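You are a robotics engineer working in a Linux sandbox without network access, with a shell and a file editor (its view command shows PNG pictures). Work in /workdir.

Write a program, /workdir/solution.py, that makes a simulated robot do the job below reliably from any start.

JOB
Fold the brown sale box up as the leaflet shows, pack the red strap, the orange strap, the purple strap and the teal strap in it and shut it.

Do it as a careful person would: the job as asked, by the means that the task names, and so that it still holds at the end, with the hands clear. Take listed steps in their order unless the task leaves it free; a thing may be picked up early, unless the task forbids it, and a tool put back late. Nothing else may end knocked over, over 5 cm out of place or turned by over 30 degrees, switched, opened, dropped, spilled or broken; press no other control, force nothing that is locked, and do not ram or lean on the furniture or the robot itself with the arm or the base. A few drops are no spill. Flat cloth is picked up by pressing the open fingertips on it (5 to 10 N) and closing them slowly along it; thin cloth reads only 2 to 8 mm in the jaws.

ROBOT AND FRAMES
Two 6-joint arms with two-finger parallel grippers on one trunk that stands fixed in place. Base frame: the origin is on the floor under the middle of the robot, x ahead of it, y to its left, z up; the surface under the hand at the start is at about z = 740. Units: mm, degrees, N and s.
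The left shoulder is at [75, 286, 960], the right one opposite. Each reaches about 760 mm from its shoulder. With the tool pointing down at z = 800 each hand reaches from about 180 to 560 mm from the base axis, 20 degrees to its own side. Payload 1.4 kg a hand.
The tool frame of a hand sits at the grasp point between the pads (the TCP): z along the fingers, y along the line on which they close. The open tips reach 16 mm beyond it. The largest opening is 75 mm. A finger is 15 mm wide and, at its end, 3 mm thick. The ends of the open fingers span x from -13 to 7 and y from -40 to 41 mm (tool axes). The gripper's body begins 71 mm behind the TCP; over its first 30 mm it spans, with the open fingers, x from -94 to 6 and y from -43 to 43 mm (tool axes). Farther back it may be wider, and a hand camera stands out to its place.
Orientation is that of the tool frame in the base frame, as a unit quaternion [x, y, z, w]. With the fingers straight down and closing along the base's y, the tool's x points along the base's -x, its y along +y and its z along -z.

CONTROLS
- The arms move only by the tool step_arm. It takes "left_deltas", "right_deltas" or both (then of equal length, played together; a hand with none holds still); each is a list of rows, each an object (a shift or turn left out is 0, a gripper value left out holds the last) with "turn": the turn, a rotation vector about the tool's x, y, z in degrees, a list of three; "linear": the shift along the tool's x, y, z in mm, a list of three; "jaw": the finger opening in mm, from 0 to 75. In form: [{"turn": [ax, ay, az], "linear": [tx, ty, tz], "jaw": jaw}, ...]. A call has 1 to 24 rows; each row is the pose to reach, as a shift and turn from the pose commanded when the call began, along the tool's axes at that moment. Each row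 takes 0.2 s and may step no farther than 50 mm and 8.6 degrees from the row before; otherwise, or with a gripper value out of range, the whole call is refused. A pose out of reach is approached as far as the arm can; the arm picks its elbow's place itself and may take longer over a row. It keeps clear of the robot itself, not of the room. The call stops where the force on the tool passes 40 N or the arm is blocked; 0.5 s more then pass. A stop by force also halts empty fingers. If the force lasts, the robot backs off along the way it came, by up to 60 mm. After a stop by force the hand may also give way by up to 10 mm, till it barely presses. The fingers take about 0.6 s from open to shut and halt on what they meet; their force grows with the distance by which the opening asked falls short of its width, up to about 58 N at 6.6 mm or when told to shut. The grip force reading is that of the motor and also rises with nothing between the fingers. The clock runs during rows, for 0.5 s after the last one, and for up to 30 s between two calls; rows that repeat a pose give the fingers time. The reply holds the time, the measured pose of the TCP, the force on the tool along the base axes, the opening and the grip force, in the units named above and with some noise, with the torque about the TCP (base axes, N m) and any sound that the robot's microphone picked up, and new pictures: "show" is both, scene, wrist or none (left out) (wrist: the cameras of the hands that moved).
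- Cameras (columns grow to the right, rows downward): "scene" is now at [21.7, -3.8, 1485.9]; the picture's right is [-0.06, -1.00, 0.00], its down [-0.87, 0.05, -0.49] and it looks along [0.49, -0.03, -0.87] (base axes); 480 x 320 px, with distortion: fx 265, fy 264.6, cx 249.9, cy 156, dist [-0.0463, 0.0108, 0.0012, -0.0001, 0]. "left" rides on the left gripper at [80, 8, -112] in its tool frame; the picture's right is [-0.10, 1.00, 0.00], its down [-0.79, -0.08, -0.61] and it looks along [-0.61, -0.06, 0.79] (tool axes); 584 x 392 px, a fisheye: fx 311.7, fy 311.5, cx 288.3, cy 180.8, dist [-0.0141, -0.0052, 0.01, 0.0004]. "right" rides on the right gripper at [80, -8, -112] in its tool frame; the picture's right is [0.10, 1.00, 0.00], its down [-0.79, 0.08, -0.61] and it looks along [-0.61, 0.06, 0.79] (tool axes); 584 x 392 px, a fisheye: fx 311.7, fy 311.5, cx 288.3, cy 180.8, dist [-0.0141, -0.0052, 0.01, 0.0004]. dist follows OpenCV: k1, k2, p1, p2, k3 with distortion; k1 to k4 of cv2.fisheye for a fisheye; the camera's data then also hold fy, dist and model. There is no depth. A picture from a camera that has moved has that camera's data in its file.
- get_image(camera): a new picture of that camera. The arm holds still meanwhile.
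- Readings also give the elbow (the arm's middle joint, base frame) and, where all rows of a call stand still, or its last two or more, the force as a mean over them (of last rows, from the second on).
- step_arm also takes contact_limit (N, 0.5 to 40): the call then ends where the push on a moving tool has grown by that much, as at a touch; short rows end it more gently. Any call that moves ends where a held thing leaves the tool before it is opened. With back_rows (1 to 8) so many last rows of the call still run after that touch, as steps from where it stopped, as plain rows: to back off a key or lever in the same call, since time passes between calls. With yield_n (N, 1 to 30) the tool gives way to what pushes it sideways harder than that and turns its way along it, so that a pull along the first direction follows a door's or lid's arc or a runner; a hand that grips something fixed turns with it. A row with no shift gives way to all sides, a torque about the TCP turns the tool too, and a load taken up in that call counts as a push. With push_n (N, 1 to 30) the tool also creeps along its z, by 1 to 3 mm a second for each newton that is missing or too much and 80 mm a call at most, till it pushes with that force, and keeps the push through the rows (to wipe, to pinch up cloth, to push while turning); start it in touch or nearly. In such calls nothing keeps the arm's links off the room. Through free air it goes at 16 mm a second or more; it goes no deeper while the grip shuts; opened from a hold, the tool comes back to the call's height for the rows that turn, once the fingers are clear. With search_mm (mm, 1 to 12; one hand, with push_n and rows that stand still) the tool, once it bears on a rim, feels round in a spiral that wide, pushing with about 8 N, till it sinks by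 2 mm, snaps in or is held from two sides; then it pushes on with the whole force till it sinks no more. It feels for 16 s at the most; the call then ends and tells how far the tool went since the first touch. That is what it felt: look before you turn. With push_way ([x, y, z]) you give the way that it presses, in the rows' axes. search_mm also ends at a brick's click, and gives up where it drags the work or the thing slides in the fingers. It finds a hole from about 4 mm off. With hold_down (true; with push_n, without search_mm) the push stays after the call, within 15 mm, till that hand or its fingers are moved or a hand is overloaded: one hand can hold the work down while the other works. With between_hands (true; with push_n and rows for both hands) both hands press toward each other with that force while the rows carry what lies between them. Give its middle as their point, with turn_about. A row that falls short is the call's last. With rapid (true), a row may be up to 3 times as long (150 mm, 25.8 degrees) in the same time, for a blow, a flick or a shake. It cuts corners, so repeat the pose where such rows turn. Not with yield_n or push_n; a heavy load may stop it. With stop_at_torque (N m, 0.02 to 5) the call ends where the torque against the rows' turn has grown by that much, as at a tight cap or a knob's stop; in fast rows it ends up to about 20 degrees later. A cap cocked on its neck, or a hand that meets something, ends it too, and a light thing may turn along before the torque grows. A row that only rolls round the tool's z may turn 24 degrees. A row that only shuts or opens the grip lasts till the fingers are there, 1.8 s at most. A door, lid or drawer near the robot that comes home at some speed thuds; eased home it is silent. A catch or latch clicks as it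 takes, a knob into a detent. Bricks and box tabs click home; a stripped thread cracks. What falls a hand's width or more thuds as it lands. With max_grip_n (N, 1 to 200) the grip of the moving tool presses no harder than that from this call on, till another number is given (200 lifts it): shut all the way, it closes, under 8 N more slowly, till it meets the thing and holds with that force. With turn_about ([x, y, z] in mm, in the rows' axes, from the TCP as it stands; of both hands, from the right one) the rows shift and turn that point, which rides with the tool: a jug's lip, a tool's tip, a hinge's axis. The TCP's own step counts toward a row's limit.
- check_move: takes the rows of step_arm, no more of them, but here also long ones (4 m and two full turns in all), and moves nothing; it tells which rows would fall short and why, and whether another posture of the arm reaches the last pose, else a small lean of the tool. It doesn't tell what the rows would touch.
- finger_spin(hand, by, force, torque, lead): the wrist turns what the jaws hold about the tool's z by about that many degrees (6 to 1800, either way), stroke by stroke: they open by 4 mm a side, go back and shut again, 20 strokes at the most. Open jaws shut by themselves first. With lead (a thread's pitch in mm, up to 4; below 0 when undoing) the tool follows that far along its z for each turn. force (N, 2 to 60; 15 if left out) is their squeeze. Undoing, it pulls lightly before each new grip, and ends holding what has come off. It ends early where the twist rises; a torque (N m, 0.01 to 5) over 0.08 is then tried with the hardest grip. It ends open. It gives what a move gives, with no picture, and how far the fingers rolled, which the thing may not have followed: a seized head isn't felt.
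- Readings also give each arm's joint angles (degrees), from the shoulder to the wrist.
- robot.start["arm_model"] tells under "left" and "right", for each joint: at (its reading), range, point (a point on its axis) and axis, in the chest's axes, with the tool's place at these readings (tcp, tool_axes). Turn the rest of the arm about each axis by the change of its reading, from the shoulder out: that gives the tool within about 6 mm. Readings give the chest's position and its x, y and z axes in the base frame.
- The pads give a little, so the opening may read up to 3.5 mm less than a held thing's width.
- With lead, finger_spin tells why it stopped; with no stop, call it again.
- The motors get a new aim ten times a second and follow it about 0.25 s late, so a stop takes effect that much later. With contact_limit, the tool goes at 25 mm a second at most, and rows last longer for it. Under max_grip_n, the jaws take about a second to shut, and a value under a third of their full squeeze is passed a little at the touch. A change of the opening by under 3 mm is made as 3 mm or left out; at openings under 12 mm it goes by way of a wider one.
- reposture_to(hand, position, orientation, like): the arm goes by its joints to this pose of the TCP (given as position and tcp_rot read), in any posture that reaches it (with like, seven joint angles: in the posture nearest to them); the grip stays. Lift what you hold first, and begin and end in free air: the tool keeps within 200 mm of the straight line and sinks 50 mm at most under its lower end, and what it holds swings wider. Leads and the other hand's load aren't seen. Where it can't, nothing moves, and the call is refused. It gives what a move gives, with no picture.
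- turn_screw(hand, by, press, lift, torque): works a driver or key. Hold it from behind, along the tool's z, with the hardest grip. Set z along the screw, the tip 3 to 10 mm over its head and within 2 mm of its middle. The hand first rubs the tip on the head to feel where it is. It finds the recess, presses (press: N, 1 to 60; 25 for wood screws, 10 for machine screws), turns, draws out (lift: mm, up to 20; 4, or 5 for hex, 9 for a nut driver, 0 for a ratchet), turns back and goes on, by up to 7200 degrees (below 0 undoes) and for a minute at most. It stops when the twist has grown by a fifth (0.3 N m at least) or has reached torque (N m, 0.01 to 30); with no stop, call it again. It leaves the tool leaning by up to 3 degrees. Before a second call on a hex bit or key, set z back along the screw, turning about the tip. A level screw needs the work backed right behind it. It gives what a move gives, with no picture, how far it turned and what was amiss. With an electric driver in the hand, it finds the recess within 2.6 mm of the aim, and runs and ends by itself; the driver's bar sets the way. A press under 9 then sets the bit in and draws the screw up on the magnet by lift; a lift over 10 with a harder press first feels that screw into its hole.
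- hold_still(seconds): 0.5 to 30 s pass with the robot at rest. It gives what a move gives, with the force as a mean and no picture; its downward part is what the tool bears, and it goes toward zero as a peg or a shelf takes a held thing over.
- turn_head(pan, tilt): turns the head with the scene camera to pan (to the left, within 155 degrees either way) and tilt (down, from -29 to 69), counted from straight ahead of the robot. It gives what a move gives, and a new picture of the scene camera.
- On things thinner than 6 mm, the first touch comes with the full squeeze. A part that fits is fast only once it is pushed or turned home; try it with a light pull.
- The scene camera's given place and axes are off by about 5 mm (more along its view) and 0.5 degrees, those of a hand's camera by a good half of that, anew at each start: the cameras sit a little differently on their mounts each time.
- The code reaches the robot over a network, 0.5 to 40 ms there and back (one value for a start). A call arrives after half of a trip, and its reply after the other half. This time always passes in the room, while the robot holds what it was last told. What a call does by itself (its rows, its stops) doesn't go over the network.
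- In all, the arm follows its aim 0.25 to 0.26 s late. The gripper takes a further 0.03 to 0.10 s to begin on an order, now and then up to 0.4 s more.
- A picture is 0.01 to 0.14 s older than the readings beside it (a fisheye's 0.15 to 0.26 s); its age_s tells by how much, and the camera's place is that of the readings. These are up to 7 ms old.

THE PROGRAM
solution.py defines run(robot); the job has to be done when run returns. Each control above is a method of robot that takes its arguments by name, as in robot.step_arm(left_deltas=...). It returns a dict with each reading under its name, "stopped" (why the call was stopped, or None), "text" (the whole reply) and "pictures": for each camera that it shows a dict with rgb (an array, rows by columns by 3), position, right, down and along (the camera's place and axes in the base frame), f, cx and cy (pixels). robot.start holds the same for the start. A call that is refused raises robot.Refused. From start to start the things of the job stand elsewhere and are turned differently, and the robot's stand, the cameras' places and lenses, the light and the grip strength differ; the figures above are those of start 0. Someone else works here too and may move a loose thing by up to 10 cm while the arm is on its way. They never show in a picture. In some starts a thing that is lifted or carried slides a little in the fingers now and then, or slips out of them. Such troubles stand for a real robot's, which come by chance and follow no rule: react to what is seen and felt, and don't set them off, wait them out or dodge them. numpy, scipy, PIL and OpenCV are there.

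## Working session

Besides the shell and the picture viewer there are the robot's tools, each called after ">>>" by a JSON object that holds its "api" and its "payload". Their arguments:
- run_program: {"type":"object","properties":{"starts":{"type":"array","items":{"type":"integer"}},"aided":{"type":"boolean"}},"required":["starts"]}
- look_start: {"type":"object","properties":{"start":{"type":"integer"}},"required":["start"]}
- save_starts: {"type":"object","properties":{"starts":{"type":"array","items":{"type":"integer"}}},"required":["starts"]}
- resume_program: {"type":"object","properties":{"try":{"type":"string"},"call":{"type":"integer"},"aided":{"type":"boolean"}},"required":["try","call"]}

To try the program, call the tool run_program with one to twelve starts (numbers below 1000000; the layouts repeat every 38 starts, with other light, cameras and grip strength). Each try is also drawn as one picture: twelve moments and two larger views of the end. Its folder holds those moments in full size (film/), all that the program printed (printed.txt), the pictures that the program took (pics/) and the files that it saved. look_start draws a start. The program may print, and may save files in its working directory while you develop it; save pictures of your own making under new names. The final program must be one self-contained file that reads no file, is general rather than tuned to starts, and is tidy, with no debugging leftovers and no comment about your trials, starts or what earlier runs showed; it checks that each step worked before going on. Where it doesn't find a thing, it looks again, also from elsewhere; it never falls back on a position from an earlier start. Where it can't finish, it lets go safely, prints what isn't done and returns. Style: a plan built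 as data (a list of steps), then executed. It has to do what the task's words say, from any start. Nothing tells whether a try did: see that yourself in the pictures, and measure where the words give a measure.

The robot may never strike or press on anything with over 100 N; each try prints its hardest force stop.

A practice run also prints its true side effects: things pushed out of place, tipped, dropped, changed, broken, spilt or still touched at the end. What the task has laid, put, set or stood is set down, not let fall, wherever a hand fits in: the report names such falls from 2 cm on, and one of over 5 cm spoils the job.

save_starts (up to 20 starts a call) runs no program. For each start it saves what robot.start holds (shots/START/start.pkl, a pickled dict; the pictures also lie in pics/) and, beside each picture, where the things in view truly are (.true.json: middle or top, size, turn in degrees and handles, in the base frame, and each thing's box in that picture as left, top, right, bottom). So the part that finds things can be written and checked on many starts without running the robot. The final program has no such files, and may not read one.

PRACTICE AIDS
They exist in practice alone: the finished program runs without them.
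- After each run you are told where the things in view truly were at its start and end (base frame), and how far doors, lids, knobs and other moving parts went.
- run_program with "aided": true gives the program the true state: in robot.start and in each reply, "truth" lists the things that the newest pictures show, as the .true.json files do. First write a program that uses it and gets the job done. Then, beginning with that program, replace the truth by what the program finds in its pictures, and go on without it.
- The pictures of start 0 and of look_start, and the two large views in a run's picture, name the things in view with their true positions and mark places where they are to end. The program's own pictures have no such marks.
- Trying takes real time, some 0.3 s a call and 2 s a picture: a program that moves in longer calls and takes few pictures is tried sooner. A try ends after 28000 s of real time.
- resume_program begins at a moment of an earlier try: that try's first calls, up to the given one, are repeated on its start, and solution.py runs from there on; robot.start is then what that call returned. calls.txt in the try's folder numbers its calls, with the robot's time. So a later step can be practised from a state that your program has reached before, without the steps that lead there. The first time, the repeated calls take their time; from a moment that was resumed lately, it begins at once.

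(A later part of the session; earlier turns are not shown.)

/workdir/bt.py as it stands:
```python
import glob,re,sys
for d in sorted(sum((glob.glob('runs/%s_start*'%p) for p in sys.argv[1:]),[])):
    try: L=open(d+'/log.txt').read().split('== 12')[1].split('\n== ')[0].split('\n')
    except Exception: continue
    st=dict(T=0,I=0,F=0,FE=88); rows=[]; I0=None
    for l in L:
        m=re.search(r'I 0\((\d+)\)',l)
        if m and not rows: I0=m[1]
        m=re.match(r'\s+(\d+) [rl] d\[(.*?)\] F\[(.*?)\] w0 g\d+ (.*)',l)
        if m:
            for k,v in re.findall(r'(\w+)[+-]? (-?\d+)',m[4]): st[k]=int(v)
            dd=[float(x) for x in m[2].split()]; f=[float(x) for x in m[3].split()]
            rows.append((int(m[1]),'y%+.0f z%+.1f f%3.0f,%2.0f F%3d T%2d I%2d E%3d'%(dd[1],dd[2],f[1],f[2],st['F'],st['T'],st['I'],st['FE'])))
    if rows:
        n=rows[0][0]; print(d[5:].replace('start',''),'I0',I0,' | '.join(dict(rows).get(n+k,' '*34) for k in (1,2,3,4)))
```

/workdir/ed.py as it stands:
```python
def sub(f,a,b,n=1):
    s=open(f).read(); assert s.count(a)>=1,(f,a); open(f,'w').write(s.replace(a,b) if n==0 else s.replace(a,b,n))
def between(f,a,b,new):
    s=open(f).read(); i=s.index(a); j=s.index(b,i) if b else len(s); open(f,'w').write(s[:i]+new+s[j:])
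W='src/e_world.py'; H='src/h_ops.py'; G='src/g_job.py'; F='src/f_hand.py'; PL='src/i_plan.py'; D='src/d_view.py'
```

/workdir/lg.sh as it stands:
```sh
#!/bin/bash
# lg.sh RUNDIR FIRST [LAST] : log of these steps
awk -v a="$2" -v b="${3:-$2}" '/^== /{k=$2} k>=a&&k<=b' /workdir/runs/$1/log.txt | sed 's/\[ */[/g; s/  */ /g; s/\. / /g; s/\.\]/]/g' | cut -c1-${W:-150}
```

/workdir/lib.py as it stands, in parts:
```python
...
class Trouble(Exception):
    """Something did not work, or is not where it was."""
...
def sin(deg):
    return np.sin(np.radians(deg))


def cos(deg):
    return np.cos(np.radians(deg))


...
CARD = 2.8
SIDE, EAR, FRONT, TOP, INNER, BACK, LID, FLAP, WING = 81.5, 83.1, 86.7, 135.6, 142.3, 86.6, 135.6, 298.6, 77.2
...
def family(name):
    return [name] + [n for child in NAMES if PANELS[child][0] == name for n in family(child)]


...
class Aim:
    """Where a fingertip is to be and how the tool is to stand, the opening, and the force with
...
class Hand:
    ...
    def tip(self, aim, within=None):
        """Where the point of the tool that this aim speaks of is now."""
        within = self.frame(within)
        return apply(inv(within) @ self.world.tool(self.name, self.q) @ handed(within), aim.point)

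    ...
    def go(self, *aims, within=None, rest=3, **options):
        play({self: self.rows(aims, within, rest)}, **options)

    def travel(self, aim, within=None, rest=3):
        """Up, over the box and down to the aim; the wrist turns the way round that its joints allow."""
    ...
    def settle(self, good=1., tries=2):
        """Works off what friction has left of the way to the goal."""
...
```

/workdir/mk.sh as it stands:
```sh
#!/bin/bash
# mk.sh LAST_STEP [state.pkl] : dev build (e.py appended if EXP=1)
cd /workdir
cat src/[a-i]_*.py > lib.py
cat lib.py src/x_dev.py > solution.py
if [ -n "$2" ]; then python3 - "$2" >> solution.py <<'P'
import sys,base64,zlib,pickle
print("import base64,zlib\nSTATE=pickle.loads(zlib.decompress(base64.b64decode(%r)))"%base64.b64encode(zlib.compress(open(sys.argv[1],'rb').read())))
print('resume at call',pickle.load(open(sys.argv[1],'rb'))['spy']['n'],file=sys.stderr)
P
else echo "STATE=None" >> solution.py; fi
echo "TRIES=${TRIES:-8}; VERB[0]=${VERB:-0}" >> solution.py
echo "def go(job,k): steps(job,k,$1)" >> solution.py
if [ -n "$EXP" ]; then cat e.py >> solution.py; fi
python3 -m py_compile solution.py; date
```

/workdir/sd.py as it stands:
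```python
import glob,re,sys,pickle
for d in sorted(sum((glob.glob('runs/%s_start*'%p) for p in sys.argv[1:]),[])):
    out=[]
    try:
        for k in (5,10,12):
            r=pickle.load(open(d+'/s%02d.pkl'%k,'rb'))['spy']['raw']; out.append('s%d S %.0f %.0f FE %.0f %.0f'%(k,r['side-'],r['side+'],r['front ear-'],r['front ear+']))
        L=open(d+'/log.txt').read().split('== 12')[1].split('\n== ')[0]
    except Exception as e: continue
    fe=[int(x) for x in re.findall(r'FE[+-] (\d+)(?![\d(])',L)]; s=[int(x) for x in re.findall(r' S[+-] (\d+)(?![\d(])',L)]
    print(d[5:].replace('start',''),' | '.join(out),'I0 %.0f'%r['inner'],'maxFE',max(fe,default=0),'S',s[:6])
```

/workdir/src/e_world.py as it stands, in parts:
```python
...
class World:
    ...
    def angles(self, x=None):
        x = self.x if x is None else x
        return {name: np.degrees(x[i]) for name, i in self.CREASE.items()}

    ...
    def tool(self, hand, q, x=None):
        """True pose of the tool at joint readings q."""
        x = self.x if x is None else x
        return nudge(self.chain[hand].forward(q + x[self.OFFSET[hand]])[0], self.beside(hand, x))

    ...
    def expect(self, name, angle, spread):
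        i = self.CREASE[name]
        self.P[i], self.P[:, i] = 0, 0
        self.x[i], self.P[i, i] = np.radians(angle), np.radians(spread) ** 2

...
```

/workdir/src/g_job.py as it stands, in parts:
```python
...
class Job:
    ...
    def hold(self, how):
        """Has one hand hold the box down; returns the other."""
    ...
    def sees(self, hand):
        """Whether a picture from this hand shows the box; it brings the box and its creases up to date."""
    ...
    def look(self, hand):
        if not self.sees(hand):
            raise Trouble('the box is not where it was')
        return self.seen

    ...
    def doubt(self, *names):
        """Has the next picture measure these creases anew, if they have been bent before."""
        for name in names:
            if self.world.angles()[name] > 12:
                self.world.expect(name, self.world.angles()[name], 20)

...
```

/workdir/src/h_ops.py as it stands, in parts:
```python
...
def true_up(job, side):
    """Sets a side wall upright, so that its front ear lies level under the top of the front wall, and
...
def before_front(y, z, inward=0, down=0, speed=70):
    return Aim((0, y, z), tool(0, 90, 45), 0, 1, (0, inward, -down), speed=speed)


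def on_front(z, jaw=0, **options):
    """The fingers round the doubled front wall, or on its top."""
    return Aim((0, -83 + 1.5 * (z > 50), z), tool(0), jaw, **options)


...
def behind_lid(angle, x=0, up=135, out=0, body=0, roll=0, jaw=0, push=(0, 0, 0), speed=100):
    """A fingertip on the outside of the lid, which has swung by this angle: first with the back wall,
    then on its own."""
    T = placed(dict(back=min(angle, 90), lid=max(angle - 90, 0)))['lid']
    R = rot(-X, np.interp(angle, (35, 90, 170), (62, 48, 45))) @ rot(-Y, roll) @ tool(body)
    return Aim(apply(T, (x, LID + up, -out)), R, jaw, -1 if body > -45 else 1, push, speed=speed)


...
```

View /workdir/runs/129_start37/film/06_770s.png

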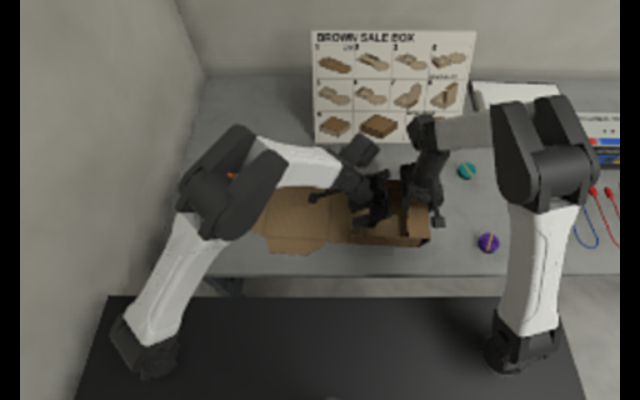

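```bash
cd /workdir && python3 sd.py '12[0-6]'; python3 bt.py '12[4-6]' | cut -c1-190
```

```text
120_10 s5 S 88 87 FE -14 -13 | s10 S 86 84 FE 87 92 | s12 S 89 88 FE 87 78 I0 20 maxFE 110 S [84, 88, 90, 90]
120_12 s5 S 88 87 FE -14 -11 | s10 S 92 89 FE 87 87 | s12 S 88 87 FE 87 87 I0 22 maxFE 93 S [90, 90]
120_24 s5 S 89 86 FE -16 -10 | s10 S 91 89 FE 90 88 | s12 S 89 87 FE 90 88 I0 18 maxFE 93 S [89, 90, 88]
120_5 s5 S 88 87 FE -17 -12 | s10 S 91 85 FE 89 87 | s12 S 88 87 FE 89 87 I0 22 maxFE 99 S [89]
120_8 s5 S 88 86 FE -14 -10 | s10 S 90 89 FE 90 88 | s12 S 88 86 FE 90 88 I0 22 maxFE 93 S [89, 90, 88]
121_10 s5 S 87 87 FE -13 -13 | s10 S 86 85 FE 87 93 | s12 S 88 88 FE 87 93 I0 18 maxFE 115 S [86, 86, 89, 89]
121_13 s5 S 88 87 FE -14 -13 | s10 S 92 90 FE 89 88 | s12 S 88 88 FE 89 88 I0 22 maxFE 90 S [89, 90]
121_14 s5 S 86 87 FE -12 -11 | s10 S 91 89 FE 92 87 | s12 S 87 87 FE 76 87 I0 18 maxFE 114 S [83, 85, 89, 89]
121_15 s5 S 87 86 FE -13 -11 | s10 S 91 89 FE 89 86 | s12 S 88 87 FE 89 86 I0 18 maxFE 93 S [89, 90, 90, 89, 88]
121_18 s5 S 87 83 FE -14 -8 | s10 S 90 89 FE 89 88 | s12 S 88 84 FE 89 88 I0 18 maxFE 116 S [86, 90, 90, 88, 88]
121_3 s5 S 87 87 FE -13 -13 | s10 S 90 89 FE 90 88 | s12 S 88 88 FE 90 88 I0 21 maxFE 93 S [90, 90]
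124_0 s5 S 87 87 FE -14 -11 | s10 S 92 89 FE 88 87 | s12 S 88 87 FE 88 87 I0 19 maxFE 104 S [90, 90, 88, 88]
124_16 s5 S 88 86 FE -15 -11 | s10 S 91 89 FE 89 87 | s12 S 88 87 FE 89 87 I0 20 maxFE 96 S [90, 90, 88, 88]
124_2 s5 S 88 86 FE -15 -10 | s10 S 92 89 FE 92 88 | s12 S 88 87 FE 92 88 I0 22 maxFE 92 S [89, 90]
124_4 s5 S 87 87 FE -14 -13 | s10 S 90 89 FE 89 87 | s12 S 88 88 FE 89 87 I0 20 maxFE 92 S [90, 90]
124_6 s5 S 87 87 FE -14 -11 | s10 S 92 89 FE 89 87 | s12 S 88 87 FE 89 87 I0 20 maxFE 98 S [90, 90, 89]
124_7 s5 S 87 87 FE -13 -12 | s10 S 91 89 FE 89 87 | s12 S 88 87 FE 89 87 I0 19 maxFE 99 S [90, 90, 88, 88]
124_9 s5 S 88 87 FE -15 -13 | s10 S 92 89 FE 88 87 | s12 S 88 88 FE 88 87 I0 15 maxFE 100 S [90, 90, 88, 88]
125_19 s5 S 87 86 FE -14 -10 | s10 S 91 90 FE 89 88 | s12 S 87 86 FE 89 88 I0 20 maxFE 94 S [90, 90]
125_22 s5 S 87 85 FE -14 -11 | s10 S 90 88 FE 89 87 | s12 S 87 85 FE 89 87 I0 21 maxFE 95 S [88, 89, 89]
125_25 s5 S 88 86 FE -14 -11 | s10 S 91 90 FE 89 87 | s12 S 88 87 FE 89 87 I0 18 maxFE 111 S [89, 90, 90, 88, 88]
125_26 s5 S 87 87 FE -13 -12 | s10 S 91 88 FE 89 94 | s12 S 88 88 FE 89 76 I0 20 maxFE 108 S [84, 85, 87, 89, 89]
125_27 s5 S 87 87 FE -14 -12 | s10 S 92 89 FE 89 88 | s12 S 87 88 FE 89 88 I0 20 maxFE 92 S [90, 90]
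125_28 s5 S 87 87 FE -14 -12 | s10 S 89 89 FE 89 88 | s12 S 87 87 FE 89 88 I0 21 maxFE 106 S [90, 90, 88]
125_29 s5 S 87 88 FE -13 -15 | s10 S 91 91 FE 89 87 | s12 S 88 88 FE 89 87 I0 22 maxFE 0 S []
125_30 s5 S 87 86 FE -13 -10 | s10 S 92 89 FE 88 87 | s12 S 88 86 FE 88 87 I0 20 maxFE 94 S [89, 90]
126_29 s5 S 88 86 FE -13 -10 | s10 S 92 91 FE 92 88 | s12 S 88 87 FE 92 88 I0 20 maxFE 96 S [89, 90, 88]
126_31 s5 S 87 86 FE -14 -10 | s10 S 91 91 FE 90 88 | s12 S 88 86 FE 90 88 I0 21 maxFE 105 S [89, 90, 88]
126_32 s5 S 87 86 FE -14 -10 | s10 S 91 90 FE 89 88 | s12 S 87 87 FE 89 88 I0 20 maxFE 97 S [90, 90]
126_34 s5 S 86 86 FE -12 -10 | s10 S 91 89 FE 89 85 | s12 S 87 87 FE 89 85 I0 20 maxFE 103 S [85, 87, 89, 89]
126_35 s5 S 88 87 FE -15 -11 | s10 S 92 89 FE 89 86 | s12 S 88 87 FE 89 86 I0 24 maxFE 92 S [90, 90, 88, 88]
126_36 s5 S 88 86 FE -14 -11 | s10 S 91 88 FE 88 86 | s12 S 88 87 FE 88 86 I0 20 maxFE 95 S [90, 90, 88]
126_37 s5 S 87 86 FE -12 -11 | s10 S 90 89 FE 96 87 | s12 S 87 87 FE 79 87 I0 15 maxFE 171 S [84, 72, 72, 70, 69, 69]
124_0 I0 19 y+3 z+7.0 f -1, 5 F 86 T 6 I27 E 89 | y+1 z+4.2 f -4, 6 F 91 T 9 I27 E 90 | y-2 z+6.0 f -9,12 F 91 T15 I30 E104 | y+9 z+4.5 f -2, 8 F 91 T58 I36 E104
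124_16 I0 20 y-1 z+6.9 f -2, 3 F 78 T12 I30 E 88 | y+7 z+5.3 f -3, 5 F 90 T12 I30 E 90 | y+4 z+5.9 f -6, 9 F 90 T19 I38 E 91 | y+11 z+1.6 f -0, 8 F 90 T58 I38 E 95
124_2 I0 22 y+4 z+10.7 f -1, 5 F 79 T 8 I40 E 88 | y+10 z+9.8 f -2, 7 F 88 T 8 I40 E 89 | y+10 z+7.2 f -4, 8 F 91 T18 I50 E 89 | y+12 z+1.0 f -2, 6 F 91 T49 I50 E 91
124_4 I0 20                                    | y+7 z+6.8 f -3, 6 F 90 T 9 I32 E 90 | y+5 z+6.2 f -6, 9 F 90 T19 I42 E 90 | y+10 z+1.3 f -4, 7 F 90 T56 I42 E 92
124_6 I0 20 y+2 z+7.3 f -1, 5 F 80 T 9 I32 E 89 | y+7 z+5.7 f -4, 6 F 91 T11 I32 E 90 | y+5 z+6.2 f -7,10 F 91 T18 I40 E 94 | y+11 z+2.0 f -3, 7 F 91 T58 I40 E 97
124_7 I0 19 y+2 z+7.3 f -1, 5 F 80 T10 I30 E 88 | y+6 z+5.6 f -4, 6 F 90 T10 I30 E 90 | y+2 z+6.6 f -7,10 F 90 T17 I35 E 93 | y+10 z+1.2 f -4, 7 F 90 T64 I37 E 99
124_9 I0 15 y+3 z+5.8 f  0, 4 F 84 T10 I22 E 89 | y+4 z+5.3 f -4, 5 F 90 T12 I22 E 90 | y+2 z+5.9 f -7,10 F 90 T21 I29 E 95 | y+2 z+5.4 f -7, 9 F 90 T53 I29 E100
125_19 I0 20                                    | y+7 z+6.2 f -3, 5 F 90 T11 I33 E 90 | y+5 z+5.6 f -4, 9 F 90 T19 I41 E 92 | y+10 z+2.7 f -2, 8 F 90 T50 I43 E 94
125_22 I0 21 y+3 z+9.1 f -0, 4 F 78 T 8 I36 E 88 | y+8 z+8.2 f -2, 5 F 89 T 8 I36 E 90 | y+9 z+6.2 f -5, 9 F 89 T17 I48 E 91 | y+12 z+1.3 f -3, 7 F 91 T50 I48 E 94
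125_25 I0 18 y+1 z+5.5 f -1, 4 F 80 T 8 I26 E 88 | y+3 z+2.8 f -4, 5 F 91 T10 I26 E 90 | y+0 z+4.6 f -9,10 F 91 T17 I28 E103 | y+0 z+5.3 f -8,11 F 91 T52 I28 E111
125_26 I0 20 y+1 z+5.9 f -2, 3 F 79 T10 I30 E 88 | y+5 z+4.2 f -4, 5 F 91 T10 I30 E 91 | y+3 z+5.0 f -7,10 F 91 T17 I35 E 99 | y+12 z+3.0 f -0, 8 F 91 T52 I39 E 99
125_27 I0 20                                    | y+7 z+7.9 f -3, 6 F 90 T 9 I34 E 90 | y+6 z+6.9 f -5, 8 F 90 T20 I42 E 90 | y+10 z+1.3 f -3, 7 F 90 T57 I42 E 92
125_28 I0 21 y-1 z+6.2 f -1, 5 F 79 T 7 I32 E 88 | y+4 z+4.1 f -3, 5 F 90 T 7 I30 E 90 | y+1 z+5.4 f -7,10 F 90 T13 I36 E 95 | y+0 z+5.8 f -8,11 F 90 T44 I39 E106
125_30 I0 20 y+1 z+9.2 f -0, 5 F 73 T13 I40 E 88 | y+9 z+9.6 f -2, 5 F 86 T13 I36 E 89 | y+10 z+7.3 f -3, 8 F 91 T17 I44 E 89 | y+11 z+2.9 f -2, 7 F 91 T46 I47 E 92
126_29 I0 20                                    | y+6 z+8.7 f -3, 5 F 90 T 8 I31 E 90 | y+4 z+8.0 f -5, 9 F 90 T18 I43 E 93 | y+12 z+1.2 f -3, 7 F 90 T61 I43 E 95
126_31 I0 21 y-2 z+4.3 f -1, 3 F 79 T 8 I29 E 88 | y+5 z+3.6 f -4, 4 F 90 T11 I29 E 90 | y+2 z+4.9 f -8, 9 F 90 T17 I37 E 98 | y+11 z+2.6 f -3, 7 F 90 T54 I41 E104
126_32 I0 20 y+2 z+5.5 f -1, 4 F 81 T 8 I30 E 88 | y+5 z+4.3 f -3, 6 F 90 T 8 I30 E 90 | y+2 z+5.5 f -6,11 F 90 T16 I36 E 94 | y+12 z-1.1 f -2, 6 F 90 T60 I42 E 97
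126_34 I0 20 y+1 z+6.3 f -2, 4 F 81 T 6 I31 E 88 | y+5 z+5.2 f -3, 5 F 90 T 6 I31 E 90 | y+3 z+6.0 f -8, 9 F 90 T13 I38 E 93 | y+3 z+4.8 f -5,10 F 90 T44 I41 E100
126_35 I0 24 y+1 z+9.8 f -0, 6 F 72 T12 I47 E 88 | y+10 z+10.0 f -2, 7 F 86 T12 I44 E 88 | y+13 z+5.6 f -3, 7 F 90 T19 I56 E 90 | y+14 z+0.4 f -2, 7 F 90 T45 I56 E 90
126_36 I0 20 y+3 z+6.8 f -0, 5 F 81 T 8 I31 E 88 | y+7 z+5.4 f -3, 5 F 90 T 8 I31 E 90 | y+6 z+4.7 f -7, 9 F 90 T20 I41 E 92 | y+14 z+0.7 f -2, 7 F 90 T56 I41 E 95
126_37 I0 15 y-2 z+0.1 f -0, 3 F 81 T 6 I20 E 89 | y-1 z-3.6 f -5, 3 F 91 T 6 I18 E 93 | y-5 z-1.9 f-10, 8 F 91 T 6 I18 E115 | y-0 z+0.9 f -6,10 F103 T 8 I18 E150
```

```bash
cd /workdir && W=200 ./lg.sh 128_start37 12 | head -90; W=200 ./lg.sh 126_start37 10 11; W=200 ./lg.sh 126_start34 12 12
```

```text
== 12 roll the front wall over the ears and lock it | call 288 t512 
 v0 l 0.90 box [392.4 -136.1 -3.5] err [-0.6 -4.1 -0.5] | off: T 15(1) I 0(15)
 295 l d[-3 5.7 -4.7] F[-2 1 22] w75 g0 
 v1 r 0.85 box [391 -134.6 -3.3] err [-2 -2.6 -0.3] | off: T 15(1) I 0(15)
 301 r d[1.1 -4.1 -1.1] F[3 -3 1] w0 g14 I 27 T 10 F 81 FE- 88 FE+ 89 S- 84
 302 r d[-3.5 -1.3 -2 ] F[-2 -1 2] w0 g13 I 19 T 6 F 83
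 303 r d[-2.2 1.5 -2.9] F[4 -3 -2] w0 g13 F 90 FE- 90
 304 r d[-2.4 -0.5 -3.5] F[1 -6 7] w0 g14 I 25 T 12 FE- 94 FE+ 95
 305 r d[-2.4 -3.3 -0.4] F[2 -9 11] w0 g14 I 28 T 17 F 92 FE- 108 FE+ 123
 306 r d[0.3 -0.6 2.1] F[-1 0 -1] w0 g13 I 19 T 6 F 87 FE- 96 FE+ 89
 307 r d[1.4 -1 -1.2] F[4 -5 1] w0 g13 I 21 T 9 F 91 FE+ 94
 308 r d[1.3 -2.7 -3.9] F[1 -7 7] w0 g14 I 28 T 16 FE- 104 FE+ 110 S+ 85
 309 r d[1.2 -4.8 -4.2] F[3 -8 8] w0 g13 I 30 T 27 F 93 FE- 119 FE+ 131
 310 r d[1.4 -2.3 -1.3] F[0 -0 -2] w0 g13 I 20 T 12 F 89 FE- 96 FE+ 89 S- 83
 311 r d[1.6 -1.9 -3.9] F[4 -4 -2] w0 g12 I 22 T 16 F 91 FE+ 97
 312 r d[0.8 -2.6 -7 ] F[2 -5 6] w0 g13 I 29 T 23 FE- 104 FE+ 108
 313 r d[0.9 -4.3 -8.8] F[2 -6 6] w0 g14 I 33 T 33 F 93 FE- 116 FE+ 126
 314 r d[0 -0.4 -1.6] F[-3 4 0] w0 g14 I 18 T 13 F 52 FE- 96 FE+ 87 S+ 84
 315 r d[-2.5 3.2 -0.2] F[3 -3 -2] w57 g0 T 16 F 91 FE+ 91
 316 r d[-2 -5.1 -6 ] F[2 -5 0] w53 g0 I 27 T 26 FE- 103 FE+ 106
 317 r d[-1.7 -7.4 -3.4] F[3 -5 4] w49 g0 I 32 T 31 F 92 FE- 108 FE+ 112
 318 r d[-1.7 -8.1 -2 ] F[3 -4 5] w45 g0 I 34 T 49
 319 r d[-1.5 -9.3 5.3] F[-1 -3 6] w40 g0 T 53 FE- 109
 320 r d[-1.6 -8.2 11.7] F[-2 -4 14] w36 g0 T 55
 321 r d[-1.3 -6.2 23.7] F[-2 -5 19] w33 g0 
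 322 r d[-1.2 0.3 34.7] F[-2 -4 24] w26 g0 T 58 S- 85
Trouble in "roll the front wall over the ears and lock it": the inner wall does not go down
 v2 s 1.00/0.95 box [393.8 -135.1 -3.8] err [0.8 -2.1 0.2] F 38(53) T 62(33) I 60(17) | off: FE- 80(96)
 v3 l 0.87 box [392.9 -135.7 -3.7] err [-0.1 -2.7 0.3] | off: F 38(53) T 62(33) I 60(17) FE- 80(96)
 334 l d[-3.1 5.8 -4.3] F[-2 3 22] w75 g0 
 v4 r 0.31 FAIL box [392.9 -135.7 -3.7] err [-0.1 -2.7 0.3] F ?(53) T ?(33) I ?(17) | off: FE- 80(96)
 v5 r 0.15 FAIL box [392.9 -135.7 -3.7] err [-0.1 -2.7 0.3] F ?(53) T ?(33) I ?(17) | off: FE- 80(96)
Trouble in "roll the front wall over the ears and lock it": the box is not where it was
 v6 s 0.99/0.95 box [394.2 -136.1 -3.9] err [1.2 -2.1 0.1] F 39(53) T 64(33) I 54(17) | off: FE- 80(96)
 v7 l 0.88 box [393.5 -136.4 -3.7] err [0.5 -2.4 0.3] | off: F 39(53) T 64(33) I 54(17) FE- 80(96)
 350 l d[-5.4 7 -6.1] F[-1 0 23] w75 g0 
 v8 r 0.30 FAIL box [393.5 -136.4 -3.7] err [-0.5 -2.4 0.3] F ?(53) T ?(33) I ?(17) | off: FE- 80(96)
 v9 r 0.14 FAIL box [393.5 -136.4 -3.7] err [-0.5 -2.4 0.3] F ?(53) T ?(33) I ?(17) | off: FE- 80(96)
Trouble in "roll the front wall over the ears and lock it": the box is not where it was
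 v10 s 0.99/0.95 box [394.9 -137.4 -3.9] err [0.9 -2.4 0.1] F 40(53) T 64(33) I 51(17) | off: FE- 80(96)
 v11 l 0.82 box [394.2 -137.4 -3.7] err [0.2 -2.4 0.3] | off: F 40(53) T 64(33) I 51(17) FE- 80(96)
 365 l d[-4 6.4 -6 ] F[0 0 22] w75 g0 
 v12 r 0.31 FAIL box [394.2 -137.4 -3.7] err [0.2 -2.4 0.3] F ?(53) T ?(33) I ?(17) | off: FE- 80(96)
 v13 r 0.14 FAIL box [394.2 -137.4 -3.7] err [0.2 -2.4 0.3] F ?(53) T ?(33) I ?(17) | off: FE- 80(96)
Trouble in "roll the front wall over the ears and lock it": the box is not where it was
 v14 s 0.99/0.95 box [395 -137.7 -4 ] err [1 -2.7 0 ] F 40(53) T 65(33) I 48(17) | off: FE- 80(96)
 v15 l 0.79 box [394.5 -137.5 -3.7] err [0.5 -2.5 0.3] | off: F 40(53) T 65(33) I 48(17) FE- 80(96)
 380 l d[-3.4 8.4 -5.8] F[-1 -0 22] w75 g0 
 v16 r 0.28 FAIL box [394.5 -137.5 -3.7] err [0.5 -2.5 0.3] F ?(53) T ?(33) I ?(17) | off: FE- 80(96)
 v17 r 0.13 FAIL box [394.5 -137.5 -3.7] err [0.5 -2.5 0.3] F ?(53) T ?(33) I ?(17) | off: FE- 80(96)
Trouble in "roll the front wall over the ears and lock it": the box is not where it was
 v18 s 0.99/0.95 box [395.5 -138.3 -4 ] err [0.5 -2.3 0 ] F 40(53) T 66(33) I 47(17) | off: FE- 80(96)
 v19 l 0.80 box [395.3 -138.6 -3.8] err [0.3 -2.6 0.2] | off: F 40(53) T 66(33) I 47(17) FE- 80(96)
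 394 l d[-4.5 6.4 -6.2] F[-1 0 21] w75 g0 
 v20 r 0.27 FAIL box [395.3 -138.6 -3.8] err [0.3 -2.6 0.2] F ?(53) T ?(33) I ?(17) | off: FE- 80(96)
 v21 r 0.14 FAIL box [395.3 -138.6 -3.8] err [0.3 -2.6 0.2] F ?(53) T ?(33) I ?(17) | off: FE- 80(96)
Trouble in "roll the front wall over the ears and lock it": the box is not where it was
 v22 s 0.99/0.93 box [395.8 -139.4 -4 ] err [0.8 -3.4 0 ] F 41(53) T 66(33) I 46(17) | off: FE- 80(96)
 v23 r 0.89 box [394.8 -140.6 -4 ] err [-0.2 -4.6 0 ] | off: F 42(53) T 69(33) I 45(17) FE- 80(96)
 v24 l 0.78 box [394.6 -137.9 -3.8] err [-0.4 -1.9 0.2] | off: F 41(53) T 69(33) I 47(17) FE- 80(96)
 v25 r 0.77 box [398 -129.3 -0.3] err [-0 -8.3 -0.3] | off: F 41(52) T 70(32) I 47(17) FE- 80(96)
 v26 l 0.82 box [396.9 -123.3 0.1] err [-1.1 -2.3 0.1] | off: F 40(52) T 71(32) I 47(17) FE- 80(96)
 v27 l 0.90 box [397.4 -124.1 0.1] err [-0.6 -3.1 0.1] | off: F 40(52) T 71(32) I 47(17) FE- 80(96)
 423 l d[-4.2 7.1 -5.3] F[-2 2 22] w75 g0 
 v28 r 0.59/0.65 box [401.7 -125.5 -1 ] err [3.7 -4.5 -1 ] F 69(52) T ?(32) I ?(17) | off: FE- 80(96)
 426 r d[-2.8 4.1 0.3] F[3 -3 -0] w56 g0 T 34 F 79 FE+ 88
 427 r d[-2.9 1.8 -5.6] F[4 -2 -0] w53 g0 I 20 T 40 F 88
 428 r d[-2.8 0.2 -5 ] F[4 -2 1] w49 g0 I 23 T 46 FE+ 90
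 429 r d[-2.5 -0.9 -4.1] F[3 -1 2] w45 g0 I 29 T 57 F 91 FE+ 93
 430 r d[-2.3 -1.7 -1 ] F[-1 -0 4] w41 g1 I 32 T 66
 431 r d[-2.3 -1.3 0.5] F[-1 -1 5] w36 g0 I 36 T 77 FE+ 94
 432 r d[-3.3 2.4 -1.8] F[-3 1 5] w33 g0 T 97 FE- 93 FE+ 92 S- 90 S+ 90
 433 r d[-2.8 3.5 -1 ] F[-3 -1 4] w26 g1 I 56
 434 r d[-1.9 10.8 1.5] F[5 2 -1] w18 g35 I 78 T 86 F 89 FE- 90 FE+ 90
 437 r d[-2.5 6.8 5.2] F[-1 -1 15] w18 g7 I 79
 438 r d[-1.6 6.1 2 ] F[0 2 -2] w9 g43 I 106 T 74 S- 88 S+ 88
 !! heard: click, click
 441 r d[-2.3 2.2 3.3] F[-0 -1 14] w10 g8 I 100 T 80
 v29 r 0.70/0.81 box [398.9 -123.2 0.1] err [0.9 -2.2 0.1] F 89(90) | off: T 90(80) I 90(99)
 448 r d[-1.6 -0.6 -4.9] F[1 0 22] w0 g11 I 92 T 87
== 10 set the near side upright | call 274 t486 
 277 r d[-1.2 0.7 0.2] F[3 1 -2] w0 g5 FE- 79 S- 85
 v46 r 0.90/0.90 box [392.8 -134.8 -3.2] err [-0.2 -2.8 -0.2] FE- 80(79) | off: T 15(1) I 0(15)
 282 r d[-3.6 -0.1 -1.1] F[-2 -1 1] w0 g5 S- 91
 283 r d[-0.6 1 0.5] F[0 -0 -1] w0 g5 S- 87
 v47 r 0.98/0.84 box [392.2 -133.8 -3.4] err [-0.8 -1.8 -0.4] S- 89(87) | off: T 15(1) I 0(15)
== 11 set the far side upright | call 284 t506 
 286 r d[6.3 -0.2 -0.8] F[5 1 -1] w0 g4 S+ 92 tilt1
 287 r d[-0 -1.5 -2.8] F[-0 0 -1] w0 g6 S+ 87
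 v48 r 0.97/0.97 box [395 -135.3 -3.4] err [2 -3.3 -0.4] S+ 84(87) | off: T 15(1) I 0(15)
== 12 roll the front wall over the ears and lock it | call 224 t438 
 v43 l 0.92 box [394.1 -83.9 -0.3] err [-0.9 -0.9 -0.3] | off: T 19(-0) I 0(20)
 230 l d[-8.9 3.9 -5.5] F[-0 -1 22] w75 g0 
 v44 r 0.89 box [391.7 -82.7 -0.1] err [-3.3 0.3 -0.1] | off: T 19(-0) I 0(20)
 236 r d[0.8 -6.4 -2 ] F[3 -2 -2] w0 g38 F 78 T 8 I 34 FE+ 88
 237 r d[-0.6 1.1 6.3] F[-2 -2 4] w0 g39 F 81 T 6 I 31
 238 r d[-0.9 5.1 5.2] F[-2 -3 5] w0 g39 F 90 FE+ 90
 239 r d[-1 2.6 6 ] F[0 -8 9] w0 g39 FE- 93 T 13 I 38 FE+ 93
 240 r d[-1.3 2.7 4.8] F[0 -5 10] w0 g39 FE- 103 T 44 I 41 FE+ 100
 241 r d[-1.3 2 3.6] F[-0 0 -2] w0 g39 FE- 90 F 78 T 23 I 24 FE+ 88
 242 r d[-1.1 5.9 2.3] F[4 -3 2] w0 g39 F 86 T 25
 243 r d[-1.5 6.6 1.6] F[1 -2 6] w0 g39 F 90 T 32 I 29 FE+ 91
 244 r d[-1.9 4.5 1 ] F[-0 -6 8] w0 g39 FE- 93 T 47 I 38 FE+ 93
 245 r d[-1 -0.1 0.1] F[-3 1 0] w0 g39 FE- 89 F 50 T 21 I 22 FE+ 85
 246 r d[-0.8 2.8 -1.2] F[4 -3 -1] w56 g0 F 88 T 22 S+ 85 FE+ 89
 247 r d[-0.7 -3.5 -7.9] F[4 -4 -0] w52 g0 FE- 91 F 91 T 34 I 30 FE+ 92
 248 r d[-0.2 -5.6 -5.3] F[3 -4 2] w48 g0 T 40 I 35
 249 r d[-0.1 -7.8 -3.3] F[-0 -3 2] w45 g0 FE- 95 T 51 I 41 FE+ 94
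 250 r d[0.1 -6.9 -0.9] F[-1 -2 4] w41 g0 T 64 FE+ 96
 251 r d[-0.1 -2.9 1 ] F[-3 -1 6] w36 g0 T 67 I 49 S+ 87
 252 r d[-0.5 -0.2 -3.2] F[-2 -1 4] w33 g1 FE- 93 S- 89 T 87 I 52 S+ 89 FE+ 93
 253 r d[-0.6 -0.5 -0.3] F[-5 -1 4] w27 g2 FE- 90 F 89 T 97 I 58 FE+ 90
 254 r d[0.2 3.7 2.5] F[5 3 -1] w9 g43 T 74 I 107
 !! heard: click, click
 257 r d[-0.4 -0.5 1.4] F[1 -1 11] w9 g7 T 80 I 100
 v45 r 0.64/0.83 box [392.4 -82.6 -0.3] err [-2.6 0.4 -0.3] F 90(90) | off: T 90(80) I 90(99)
 264 r d[-1.2 -1.4 -5.2] F[0 0 23] w0 g19 T 86 I 93
```

```bash
cd /workdir && cp -r src src_bak16 && cat > p.py <<'EOF'
from ed import *
between(H,'def break_top(hand):','def behind_lid(','''def face_front(job):
    """Has one hand hold the box and the other look at the front wall; returns that other hand."""
    hand = job.hold('from behind')
    if job.world.angles()['front'] > 12:
        hand.travel(on_front(130, 75))
        job.doubt(*family('front'))
    else:
        hand.travel(before_front(-212, 50, speed=200))
    job.look(hand)
    return hand


def break_top(hand):
    """Swings the front wall upright from under the inner wall's edge.  Then the tip pushes just above
    the creases, and is kept from sinking to them, so that the top's crease gives before the inner wall's.
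    Returns whether that has gone easily."""
    radius = lambda a: np.interp(a, (0, 30), (90, 84))
    hand.travel(before_front(-212, 50, speed=200), rest=0)
    hand.world.expect('front', 50, 15)
    hand.go(before_front(-208, 8))
    hand.settle()
    hand.go(before_front(-200, 3), before_front(-180, 3), *[
        before_front(-FRONT - radius(a) * cos(a), 1.4 + radius(max(a, 30)) * sin(a))
        for a in (8, 15, 25, 40, 55, 70, 85, 97)], rest=1)
    for name in ('top', 'inner'):
        hand.world.expect(name, 23, 10)
    for farther in (0, 6, 12):
        higher = .7 * farther
        for inside, z, inward, down in ((-6, 61, 0, 0), (2, 61, 3, 2), (8, 58, 6, 6), (14, 53, 7, 8)):
            aim = before_front(inside + farther - FRONT, z + higher, inward, down, 40)
            hand.go(aim, rest=1)
            higher += max(0, z + 5 + .5 * farther - hand.tip(aim)[2])
        if hand.tip(aim)[1] > 14 - FRONT:
            hand.go(before_front(26 - FRONT, 53, 4, 7, 40), rest=2)
            break
    hand.go(before_front(-FRONT, 66), before_front(-FRONT - 35, 66), before_front(-FRONT - 75, 70), rest=0)
    return not farther


def wipe_over(hand):
    """Wipes the top and the inner wall down over the ears with one finger, while the other backs the
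    front wall.  That other finger also raises the wall, if the inner wall hangs over from an earlier wipe."""
    wipe = lambda inside, z, tilt, clear, push=(0, 0), speed=40: Aim(
        (0, inside - FRONT, z), tool(0, 90, tilt), (inside + clear) / cos(tilt), 1, (0, *push), speed=speed)
    if sum(hand.world.angles()[name] for name in ('top', 'inner')) < 75:
        start = [(-75, 70, 45, 115, (0, 0), 100), (-20, 72, 45, 60, (1, 0), 70), (10, 74, 45, 30, (3, -1), 70)]
        middle = [(25, 74, 45, 12, (3, -3.5)), (30, 68, 40, 7, (2, -4.3)), (34, 59, 30, 5, (.8, -5))]
    else:
        start = [(-20, 85, 45, 73, (0, 0), 100), (15, 80, 45, 38, (1, 0), 70), (51, 88, 45, 2, (3, 0), 70)]
        middle = [(32, 72, 45, 1.4, (3, 0)), (26, 58, 36, 1.4, (2, -4)), (28, 52, 27, 1.4, (1, -5))]
    hand.travel(wipe(*start[0]), rest=0)
    for name, angle in dict(front=50, top=35, inner=45).items():
        hand.world.expect(name, angle, 20)
    hand.go(*[wipe(*place) for place in start[1:]], rest=1, max_grip_n=25)
    for place in (*middle, (35, 50, 21, 3, (0, -5)), (34, 41, 13, 1.4, (0, -5)), (32, 28, 6, 1.4, (0, -5)),
                  (25, 16, 0, 1.4, (0, -4))):
        hand.go(wipe(*place), rest=2)
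        if hand.tip(wipe(*place))[2] > place[1] + 12:
            raise Trouble('the inner wall does not go down')


def catch_tabs(hand):
    """Squeezes the inner wall against the front wall, and eases it down till its tabs catch in their slots."""
    hand.clicks = 0
    for squeeze in (45, 50, 58):
        if hand.width > 30:
            raise Trouble('the inner wall stands off the front wall')
        hand.go(Aim((0, -FRONT - CARD / 2, 15), tool(0), 0, -1, speed=40), rest=10, max_grip_n=squeeze)
        for ease in (15, 7):
            hand.go(on_front(15), rest=5, max_grip_n=ease)
        hand.go(on_front(8, push=-10 * Z, speed=15))
        if hand.clicks:
            break
    hand.go(on_front(9, hand.width + 21), max_grip_n=25)
    hand.go(on_front(75, hand.jaw))


def roll_front(job):
    """Rolls the front wall over the ears, and presses on its top till the tabs of the inner wall click home."""
    world, hand = job.world, face_front(job)
    rest = job.angle('front')
    if rest < 82:
        if rest > 28 or not break_top(hand):  # A struggle spreads the side walls, which lifts the ears.
            for side in (-1, 1):
                true_up(job, side)
            face_front(job)
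        wipe_over(hand)
        catch_tabs(hand)
    hand.go(on_front(90, 75))
    for name in ('top', 'inner', 'side+', 'side-', 'front ear+', 'front ear-'):
        world.expect(name, 90, 1.5)
    world.expect('front', 70, 25)
    if not job.sees(hand) or job.angle('front') < 82:
        for name, angle in dict(front=50, top=40, inner=60).items():
            world.expect(name, angle, 20)
        raise Trouble('the front wall has sprung back')
    for force in (23, 27, 30):
        hand.go(on_front(70), rest=5)
        hand.settle()
        hand.go(on_front(53, speed=40), on_front(53, push=-force * Z))
        stands = hand.tip(on_front(53))[2] > 40
        hand.go(on_front(53), on_front(90, speed=100), rest=1)
        if not stands:
            world.expect('front', 50, 25)
            raise Trouble('the front wall does not stand')
        if hand.clicks:
            return
    raise Trouble('the tabs of the inner wall did not click home')


''')
EOF
python3 p.py && TRIES=3 ./mk.sh 12 runs/126_start37/s12.pkl; cat src/e_world.py
```

```text
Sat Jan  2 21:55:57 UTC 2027

CELL = 3.
GRID = np.stack(np.meshgrid(np.arange(100, 860, CELL), np.arange(-620, 620, CELL), [0], indexing='ij'), -1)[:, :, 0]
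STRAP_RADIUS, STRAP_HEIGHT = 25., 20.
NARROW = 425.  # The least room to the left in which the arms can work.


class World:
    """What is known of the box and of the robot's own errors, as one Kalman filter."""
    BOX, SCENE = slice(0, 3), slice(27, 33)
    OFFSET = {'left': slice(3, 9), 'right': slice(9, 15)}
    REST = {'left': slice(15, 21), 'right': slice(21, 27)}
    CREASE = {name: 32 + k for k, name in enumerate(NAMES) if k}
    REST_SPREAD = vec(1.2, 1.2, 1.2, .004, .004, .004)
    SURE = np.radians(3)
    LEVELLED = np.radians([0, 35, 95, 45, 90, 0])  # In this posture, joint offsets only turn the tool.

    def __init__(self, start):
        self.chain = {hand: Chain(start, hand) for hand in HANDS}
        self.level = {hand: self.chain[hand].forward(self.LEVELLED)[1] * (np.arange(6) < 3)[:, None] for hand in HANDS}
        self.mount = {hand: np.zeros(6) for hand in HANDS}
        self.seen_at = {hand: np.zeros(6) for hand in HANDS}
        self.x, self.mirror = np.zeros(32 + len(NAMES)), 1
        offsets = np.radians([.7, .8, 1.4, 3.2, 1.6, 1.8])
        self.P = np.diag(np.r_[30, 30, .1, offsets, offsets, self.REST_SPREAD, self.REST_SPREAD,
                               5, 5, 8, .01, .01, .01, [.003] * (len(NAMES) - 1)] ** 2)

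    def box(self, x=None):
        """The box frame; mirrored if the lid lies to the robot's right, so that +x always points away."""
        x = self.x if x is None else x
        return TABLE @ frame(expm(Z * x[2]) * (1, self.mirror, 1), (x[0], x[1], 0))

    def angles(self, x=None):
        x = self.x if x is None else x
        return {name: np.degrees(x[i]) for name, i in self.CREASE.items()}

    def beside(self, hand, x):
        """How far the tool is from where the joints, with their offsets, would put it."""
        return x[self.REST[hand]] - self.level[hand] @ x[self.OFFSET[hand]]

    def tool(self, hand, q, x=None):
        """True pose of the tool at joint readings q."""
        x = self.x if x is None else x
        return nudge(self.chain[hand].forward(q + x[self.OFFSET[hand]])[0], self.beside(hand, x))

    def joints(self, hand, T, q=None, firm=200):
        """Joint readings that truly put the tool at T, and the room left to the limits."""
        offset, T = self.x[self.OFFSET[hand]], nudge(T, -self.beside(hand, self.x))
        q, room = self.chain[hand].solve(T, None if q is None else q + offset, offset, firm)
        return q - offset, room

    def loosen(self, shift=3., turn=1.5):
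        self.P[self.BOX, self.BOX] += np.diag(vec(shift, shift, np.radians(turn)) ** 2)

    def expect(self, name, angle, spread):
        i = self.CREASE[name]
        self.P[i], self.P[:, i] = 0, 0
        self.x[i], self.P[i, i] = np.radians(angle), np.radians(spread) ** 2

    def camera(self, view, x=None):
        """True pose of a view's camera, the point about which its errors turn it, and how it
        moves with the filter's state."""
        x = self.x if x is None else x
        follows = np.zeros((6, len(x)))
        if view.hand is None:
            follows[:, self.SCENE] = np.eye(6)
            pose = nudge(view.pose, x[self.SCENE])
            return pose, pose[:3, 3], follows
        offset = self.OFFSET[view.hand]
        follows[:, offset] = self.chain[view.hand].forward(view.q + x[offset])[1] - self.level[view.hand]
        follows[:, self.REST[view.hand]] = np.eye(6)
        T = self.tool(view.hand, view.q, x)
        return T @ nudge(view.on_tool, self.mount[view.hand]), T[:3, 3], follows

    def calibrate_mount(self, views):
        """Places a hand's camera on its tool by where the open fingertips show in its pictures."""
        ends = [vec(6.3, side * (views[0].jaw / 2 + 1.7), 15) for side in (-1, 1)]
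        pixels = lambda d: views[0].project(apply(inv(nudge(views[0].on_tool, np.r_[d, 0, 0, 0])), ends))
        found = [[p for p in (view.finger_end(guess) for view in views) if p is not None] for guess in pixels([0] * 3)]
        if all(found):
            found, d = np.array([np.median(f, 0) for f in found]), np.zeros(3)
            for _ in range(3):
                J = np.array([(pixels(d + step) - pixels(d)).ravel() for step in np.eye(3)]).T
                d += np.linalg.solve(J.T @ J + .02 * np.eye(3), J.T @ (found - pixels(d)).ravel() - .02 * d)
            self.mount[views[0].hand][:3] = d

    def unsure(self):
        return [name for name, i in self.CREASE.items() if self.P[i, i] > self.SURE ** 2]

    def marks(self, x=None, which=slice(None)):
        """Places, outward ways and panel normals of the outline marks, in the box frame."""
        panels = placed(self.angles(x))
        T = np.array([panels[name] for name in NAMES])[MARK_PANEL[which]]
        turned = lambda v: np.einsum('nij,nj->ni', T[:, :3, :3], v[which])
        return turned(MARKS) + T[:, :3, 3], turned(MARK_OUT), T[:, :3, 2]

    def outline(self, view, x, names):
        """The marks of these panels that stand out from what is behind them: numbers, places, pixels,
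        outward normals in the picture, and whether it is the bare background that is behind them."""
        marks = np.flatnonzero(np.isin(MARK_PANEL, [NAMES.index(name) for name in names]))
        to_camera = inv(self.camera(view, x)[0]) @ self.box(x)
        eye, (P, out, up) = inv(to_camera)[:3, 3], self.marks(x, marks)
        across = unit(np.cross(np.cross(up, out), P - eye))
        across *= np.sign((across * out).sum(1))[:, None]
        P += up * (CARD / 2 * np.sign((across * up).sum(1)))[:, None]
        step = across * np.linalg.norm(P - eye, axis=1)[:, None]
        behind = first_hit(placed(self.angles(x)), eye, np.r_[P + .004 * step, P + .02 * step]).reshape(2, -1).min(0)
        pixels = view.project(apply(to_camera, P))
        normals = unit(view.project(apply(to_camera, P + across)) - pixels)
        return [a[behind > 1.025] for a in (marks, apply(self.box(x), P), pixels, normals, np.isinf(behind))]

    def slopes(self, view, x, P, marks, normals):
        """How the marks move along their normals in the picture with the filter's state."""
        camera, centre, follows = self.camera(view, x)
        pixels = lambda P: (view.project(apply(inv(camera), P)) * normals).sum(1)
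        now = pixels(P)
        g = np.array([(pixels(P + .1 * axis) - now) / .1 for axis in np.eye(3)]).T
        box, panels = self.box(x), placed(self.angles(x))
        J = -np.c_[g, np.cross(P - centre, g)] @ follows
        J[:, :2], J[:, 2] = g[:, :2], np.cross(P - box[:3, 3], g)[:, 2]
        for name, i in self.CREASE.items():
            _, crease, way, _ = PANELS[name]
            T = box @ panels[name]
            moves = np.isin(MARK_PANEL[marks], [NAMES.index(n) for n in family(name)])
            axis = self.mirror * T[:3, :3] @ np.cross(way, Z)
            J[:, i] = moves * (np.cross(P - apply(T, (*crease, CARD / 2)), g) @ axis)
        return J

    def age(self, hand, q):
        """The part of an arm's error that the joint offsets leave over fades as the arm moves; it is
        greater with the elbow stretched."""
        keep, i = np.exp(-np.linalg.norm(q - self.seen_at[hand]) / .5), self.REST[hand]
        spread = self.REST_SPREAD * (1 + max(0, 58 - np.degrees(q[2])) / 7)
        self.x[i] *= keep
        self.P[i] *= keep
        self.P[:, i] *= keep
        self.P[i, i] += (1 - keep ** 2) * np.diag(spread ** 2)
        self.seen_at[hand] = q

    def fit(self, view, x):
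        """Best state for this view, searched from x; its covariance; the share of the outline that
        shows where it should.  Panels on unsure creases are left out."""
        known, names = np.linalg.inv(self.P), set(NAMES).difference(*map(family, self.unsure()))
        for most in (36, 24, 14, 8, 5, 3, 3):
            *found, bare = self.outline(view, x, names)
            marks, P, pixels, normals = (a[bare] for a in found)
            if not len(marks):
                return x, self.P, 0
            J = self.slopes(view, x, P, marks, normals)
            reach = np.clip(2 + 3 * np.sqrt(np.einsum('ij,jk,ik->i', J, self.P, J)), 3, most)
            miss, found, in_view = view.card_edges(pixels, normals, reach)
            J, miss, reach, step = J[found], miss[found], reach[found], np.zeros(len(x))
            for tight in (1.5, 2.5, 4, 5):
                weight = 1 / (1 + ((miss - J @ step) / np.maximum(.8, reach / tight)) ** 2)
                weight /= np.maximum(1, reach / 4) ** 2
                spread = np.linalg.inv(known + J.T @ (J * weight[:, None]))
                step = spread @ (J.T @ (weight * miss) - known @ (x - self.x))
            x = x + step
        return x, (spread + spread.T) / 2, (np.abs(miss - J @ step) < 1.5).sum() / max(in_view.sum(), 30)

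    def search_crease(self, view, x, name):
        """The angle at which the edges of a panel, and of those on it, show best, if need be a few pixels
        beside their place; None if none stands out."""
        i, x = self.CREASE[name], x.copy()
        names = set(family(name)).difference(*[family(n) for n in self.unsure() if n in family(name)[1:]])
        expected, spread = np.degrees(self.x[i]), np.degrees(np.sqrt(self.P[i, i]))
        angles, scores = np.arange(max(expected - 2.5 * spread, -35 if 'ear' in name else -3), expected + 2.5 * spread, 1.5), []
        for angle in angles:
            x[i] = np.radians(angle)
            pixels, normals, bare = self.outline(view, x, names)[2:]
            scores.append([np.nansum(view.edge_strength(pixels + shift * normals, normals, bare) - .35)
                           - .5 * ((angle - expected) / spread) ** 2 - .1 * abs(shift) for shift in (0, -2, 2, -4, 4, -6, 6)])
        scores = np.array(scores)
        return next((angles[best.argmax()] for best in (scores[:, 0], scores.max(1)) if best.max() > 3), None)

    def update(self, view):
        """Takes a view in, if the box shows in it about where it should; unsure creases are searched for."""
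        if view.hand:
            self.age(view.hand, view.q)
        x, spread, share = self.fit(view, self.x)
        if share <= .5:
            return False
        if self.unsure():
            found = x.copy()
            for name in self.unsure():
                on_unsure = any(name in family(other)[1:] for other in self.unsure())
                angle = None if on_unsure else self.search_crease(view, found, name)
                if angle is not None:
                    self.expect(name, angle, 2)
                    found[self.CREASE[name]] = np.radians(angle)
            *better, share = self.fit(view, found)
            x, spread = better if share > .5 else (x, spread)
        self.x, self.P = x, spread
        return True

    def from_above(self, view, layer, level=0, grid=GRID):
        """A layer of the view as it would lie on the grid at this height over the table."""
        points = apply(inv(self.camera(view)[0]) @ TABLE, grid + level * Z)
        return view.sample(layer, view.project(points), 0) * (points[..., 2] > 0)

    def search_box(self, view, turns):
        """Puts the box where its shape, turned by one of these angles, covers the most card in the view."""
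        card, half = np.float32(self.from_above(view, view.mask('card')) - .4), 130
        around = np.stack(np.meshgrid(*[CELL * np.arange(-half, half + 1)] * 2, [0], indexing='ij'), -1).reshape(-1, 3)
        eye = apply(inv(self.box()), self.camera(view)[0][:3, 3])
        shape = np.isfinite(first_hit(placed(self.angles()), eye, around * (1, self.mirror, 1)))
        shape = np.float32(shape.reshape(2 * half + 1, -1))
        shape = 2 * shape - cv2.dilate(shape, np.ones((15, 15)))
        turned = lambda turn: cv2.warpAffine(shape, cv2.getRotationMatrix2D((half, half), turn, 1), shape.shape)
        scores = np.array([cv2.filter2D(card, -1, turned(turn), borderType=cv2.BORDER_CONSTANT) for turn in turns])
        k, row, column = np.unravel_index(scores.argmax(), scores.shape)
        yaw = wrap(turns[k])
        if abs(yaw) > 90:
            yaw, self.mirror = wrap(yaw + 180), -self.mirror
        self.x[self.BOX] = *GRID[row, column, :2], np.radians(yaw)
        self.loosen(8, 3)

    def find_strap(self, view, colour, close=False):
        """Middle of the coiled strap of this colour on the table, or None.  In a close, clear view
        its width tells its distance better than the height of the camera does."""
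        def footprint(grid, band):
            levels = STRAP_HEIGHT * (vec(.2, .8) if close else vec(.5))
            layers = [np.float32(self.from_above(view, mask, level, grid) > .5) for level in levels]
            return np.min([cv2.morphologyEx(layer, cv2.MORPH_CLOSE, np.ones((band, band))) for layer in layers], 0)

        mask, radius = view.mask(colour), CELL * np.hypot(*np.mgrid[-16:17, -16:17])
        disc, ring = radius < STRAP_RADIUS, (radius > STRAP_RADIUS + 14) & (radius < STRAP_RADIUS + 23)
        score = cv2.filter2D(footprint(GRID, 3), -1, disc / disc.sum() - 2 * ring / ring.sum())
        black = np.float32((view.hsv[..., 1:] < .35).all(2) & (view.own == 0))
        score -= cv2.filter2D(self.from_above(view, black), -1, (radius < 48) / (radius < 48).sum())
        if score.max() < .55:
            return None
        best = GRID[np.unravel_index(score.argmax(), score.shape)]
        eye = self.camera(view)[0][:3, 3] * (1, 1, 0)
        around = np.stack(np.meshgrid(*[np.arange(-46, 47)] * 2, [0]), -1)[:, :, 0]
        sight = frame(rot(Z, bearing(best - eye)), best)
        cells = around[(footprint(apply(sight, around), 7) > 0) & (np.linalg.norm(around, axis=2) < STRAP_RADIUS + 14)]
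        scale = np.clip(2 * STRAP_RADIUS / (np.ptp(cells[:, 1]) + 1), .75, 1.25) if close else 1
        return eye + scale * (apply(sight, (cells.min(0) + cells.max(0)) / 2) - eye)

    def bare_table(self, view, known):
        """The x of the table's front edge, the y of its left end (a wall stands there), and for each
        cell the distance to anything that is neither bare table nor on the known cells."""
        saturation, value = (self.from_above(view, view.hsv[..., k]) for k in (1, 2))
        grey, xs, ys = (saturation < .12) & (value > .1), GRID[:, 0, 0], GRID[0, :, 1]
        shade = np.log(np.where(grey, value, np.nan))

        def straight_edges(shade, least):
            step = np.abs(shade[4:] - shade[:-4])
            return (np.nan_to_num(step) > least).sum(1) > .6 * np.maximum(np.isfinite(step).sum(1), 60)

        edge = xs[4:][straight_edges(shade[:, np.abs(ys) < 380], .06) & (xs[4:] < self.x[0] - SIDE)].max(initial=xs[0])
        ends = ys[4:][straight_edges(shade[xs > 560].T, .05) & (ys[4:] > NARROW - 30)]
        near = np.linalg.norm(GRID[..., :2] - self.x[:2], axis=2) < 350
        bare = known | grey & (np.abs(value / np.median(value[grey & near & (xs[:, None] > edge)]) - 1) < .3)
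        return edge, max(min(ends, default=0), NARROW), CELL * cv2.distanceTransform(np.uint8(bare), cv2.DIST_L2, 5)resume at call 288
```

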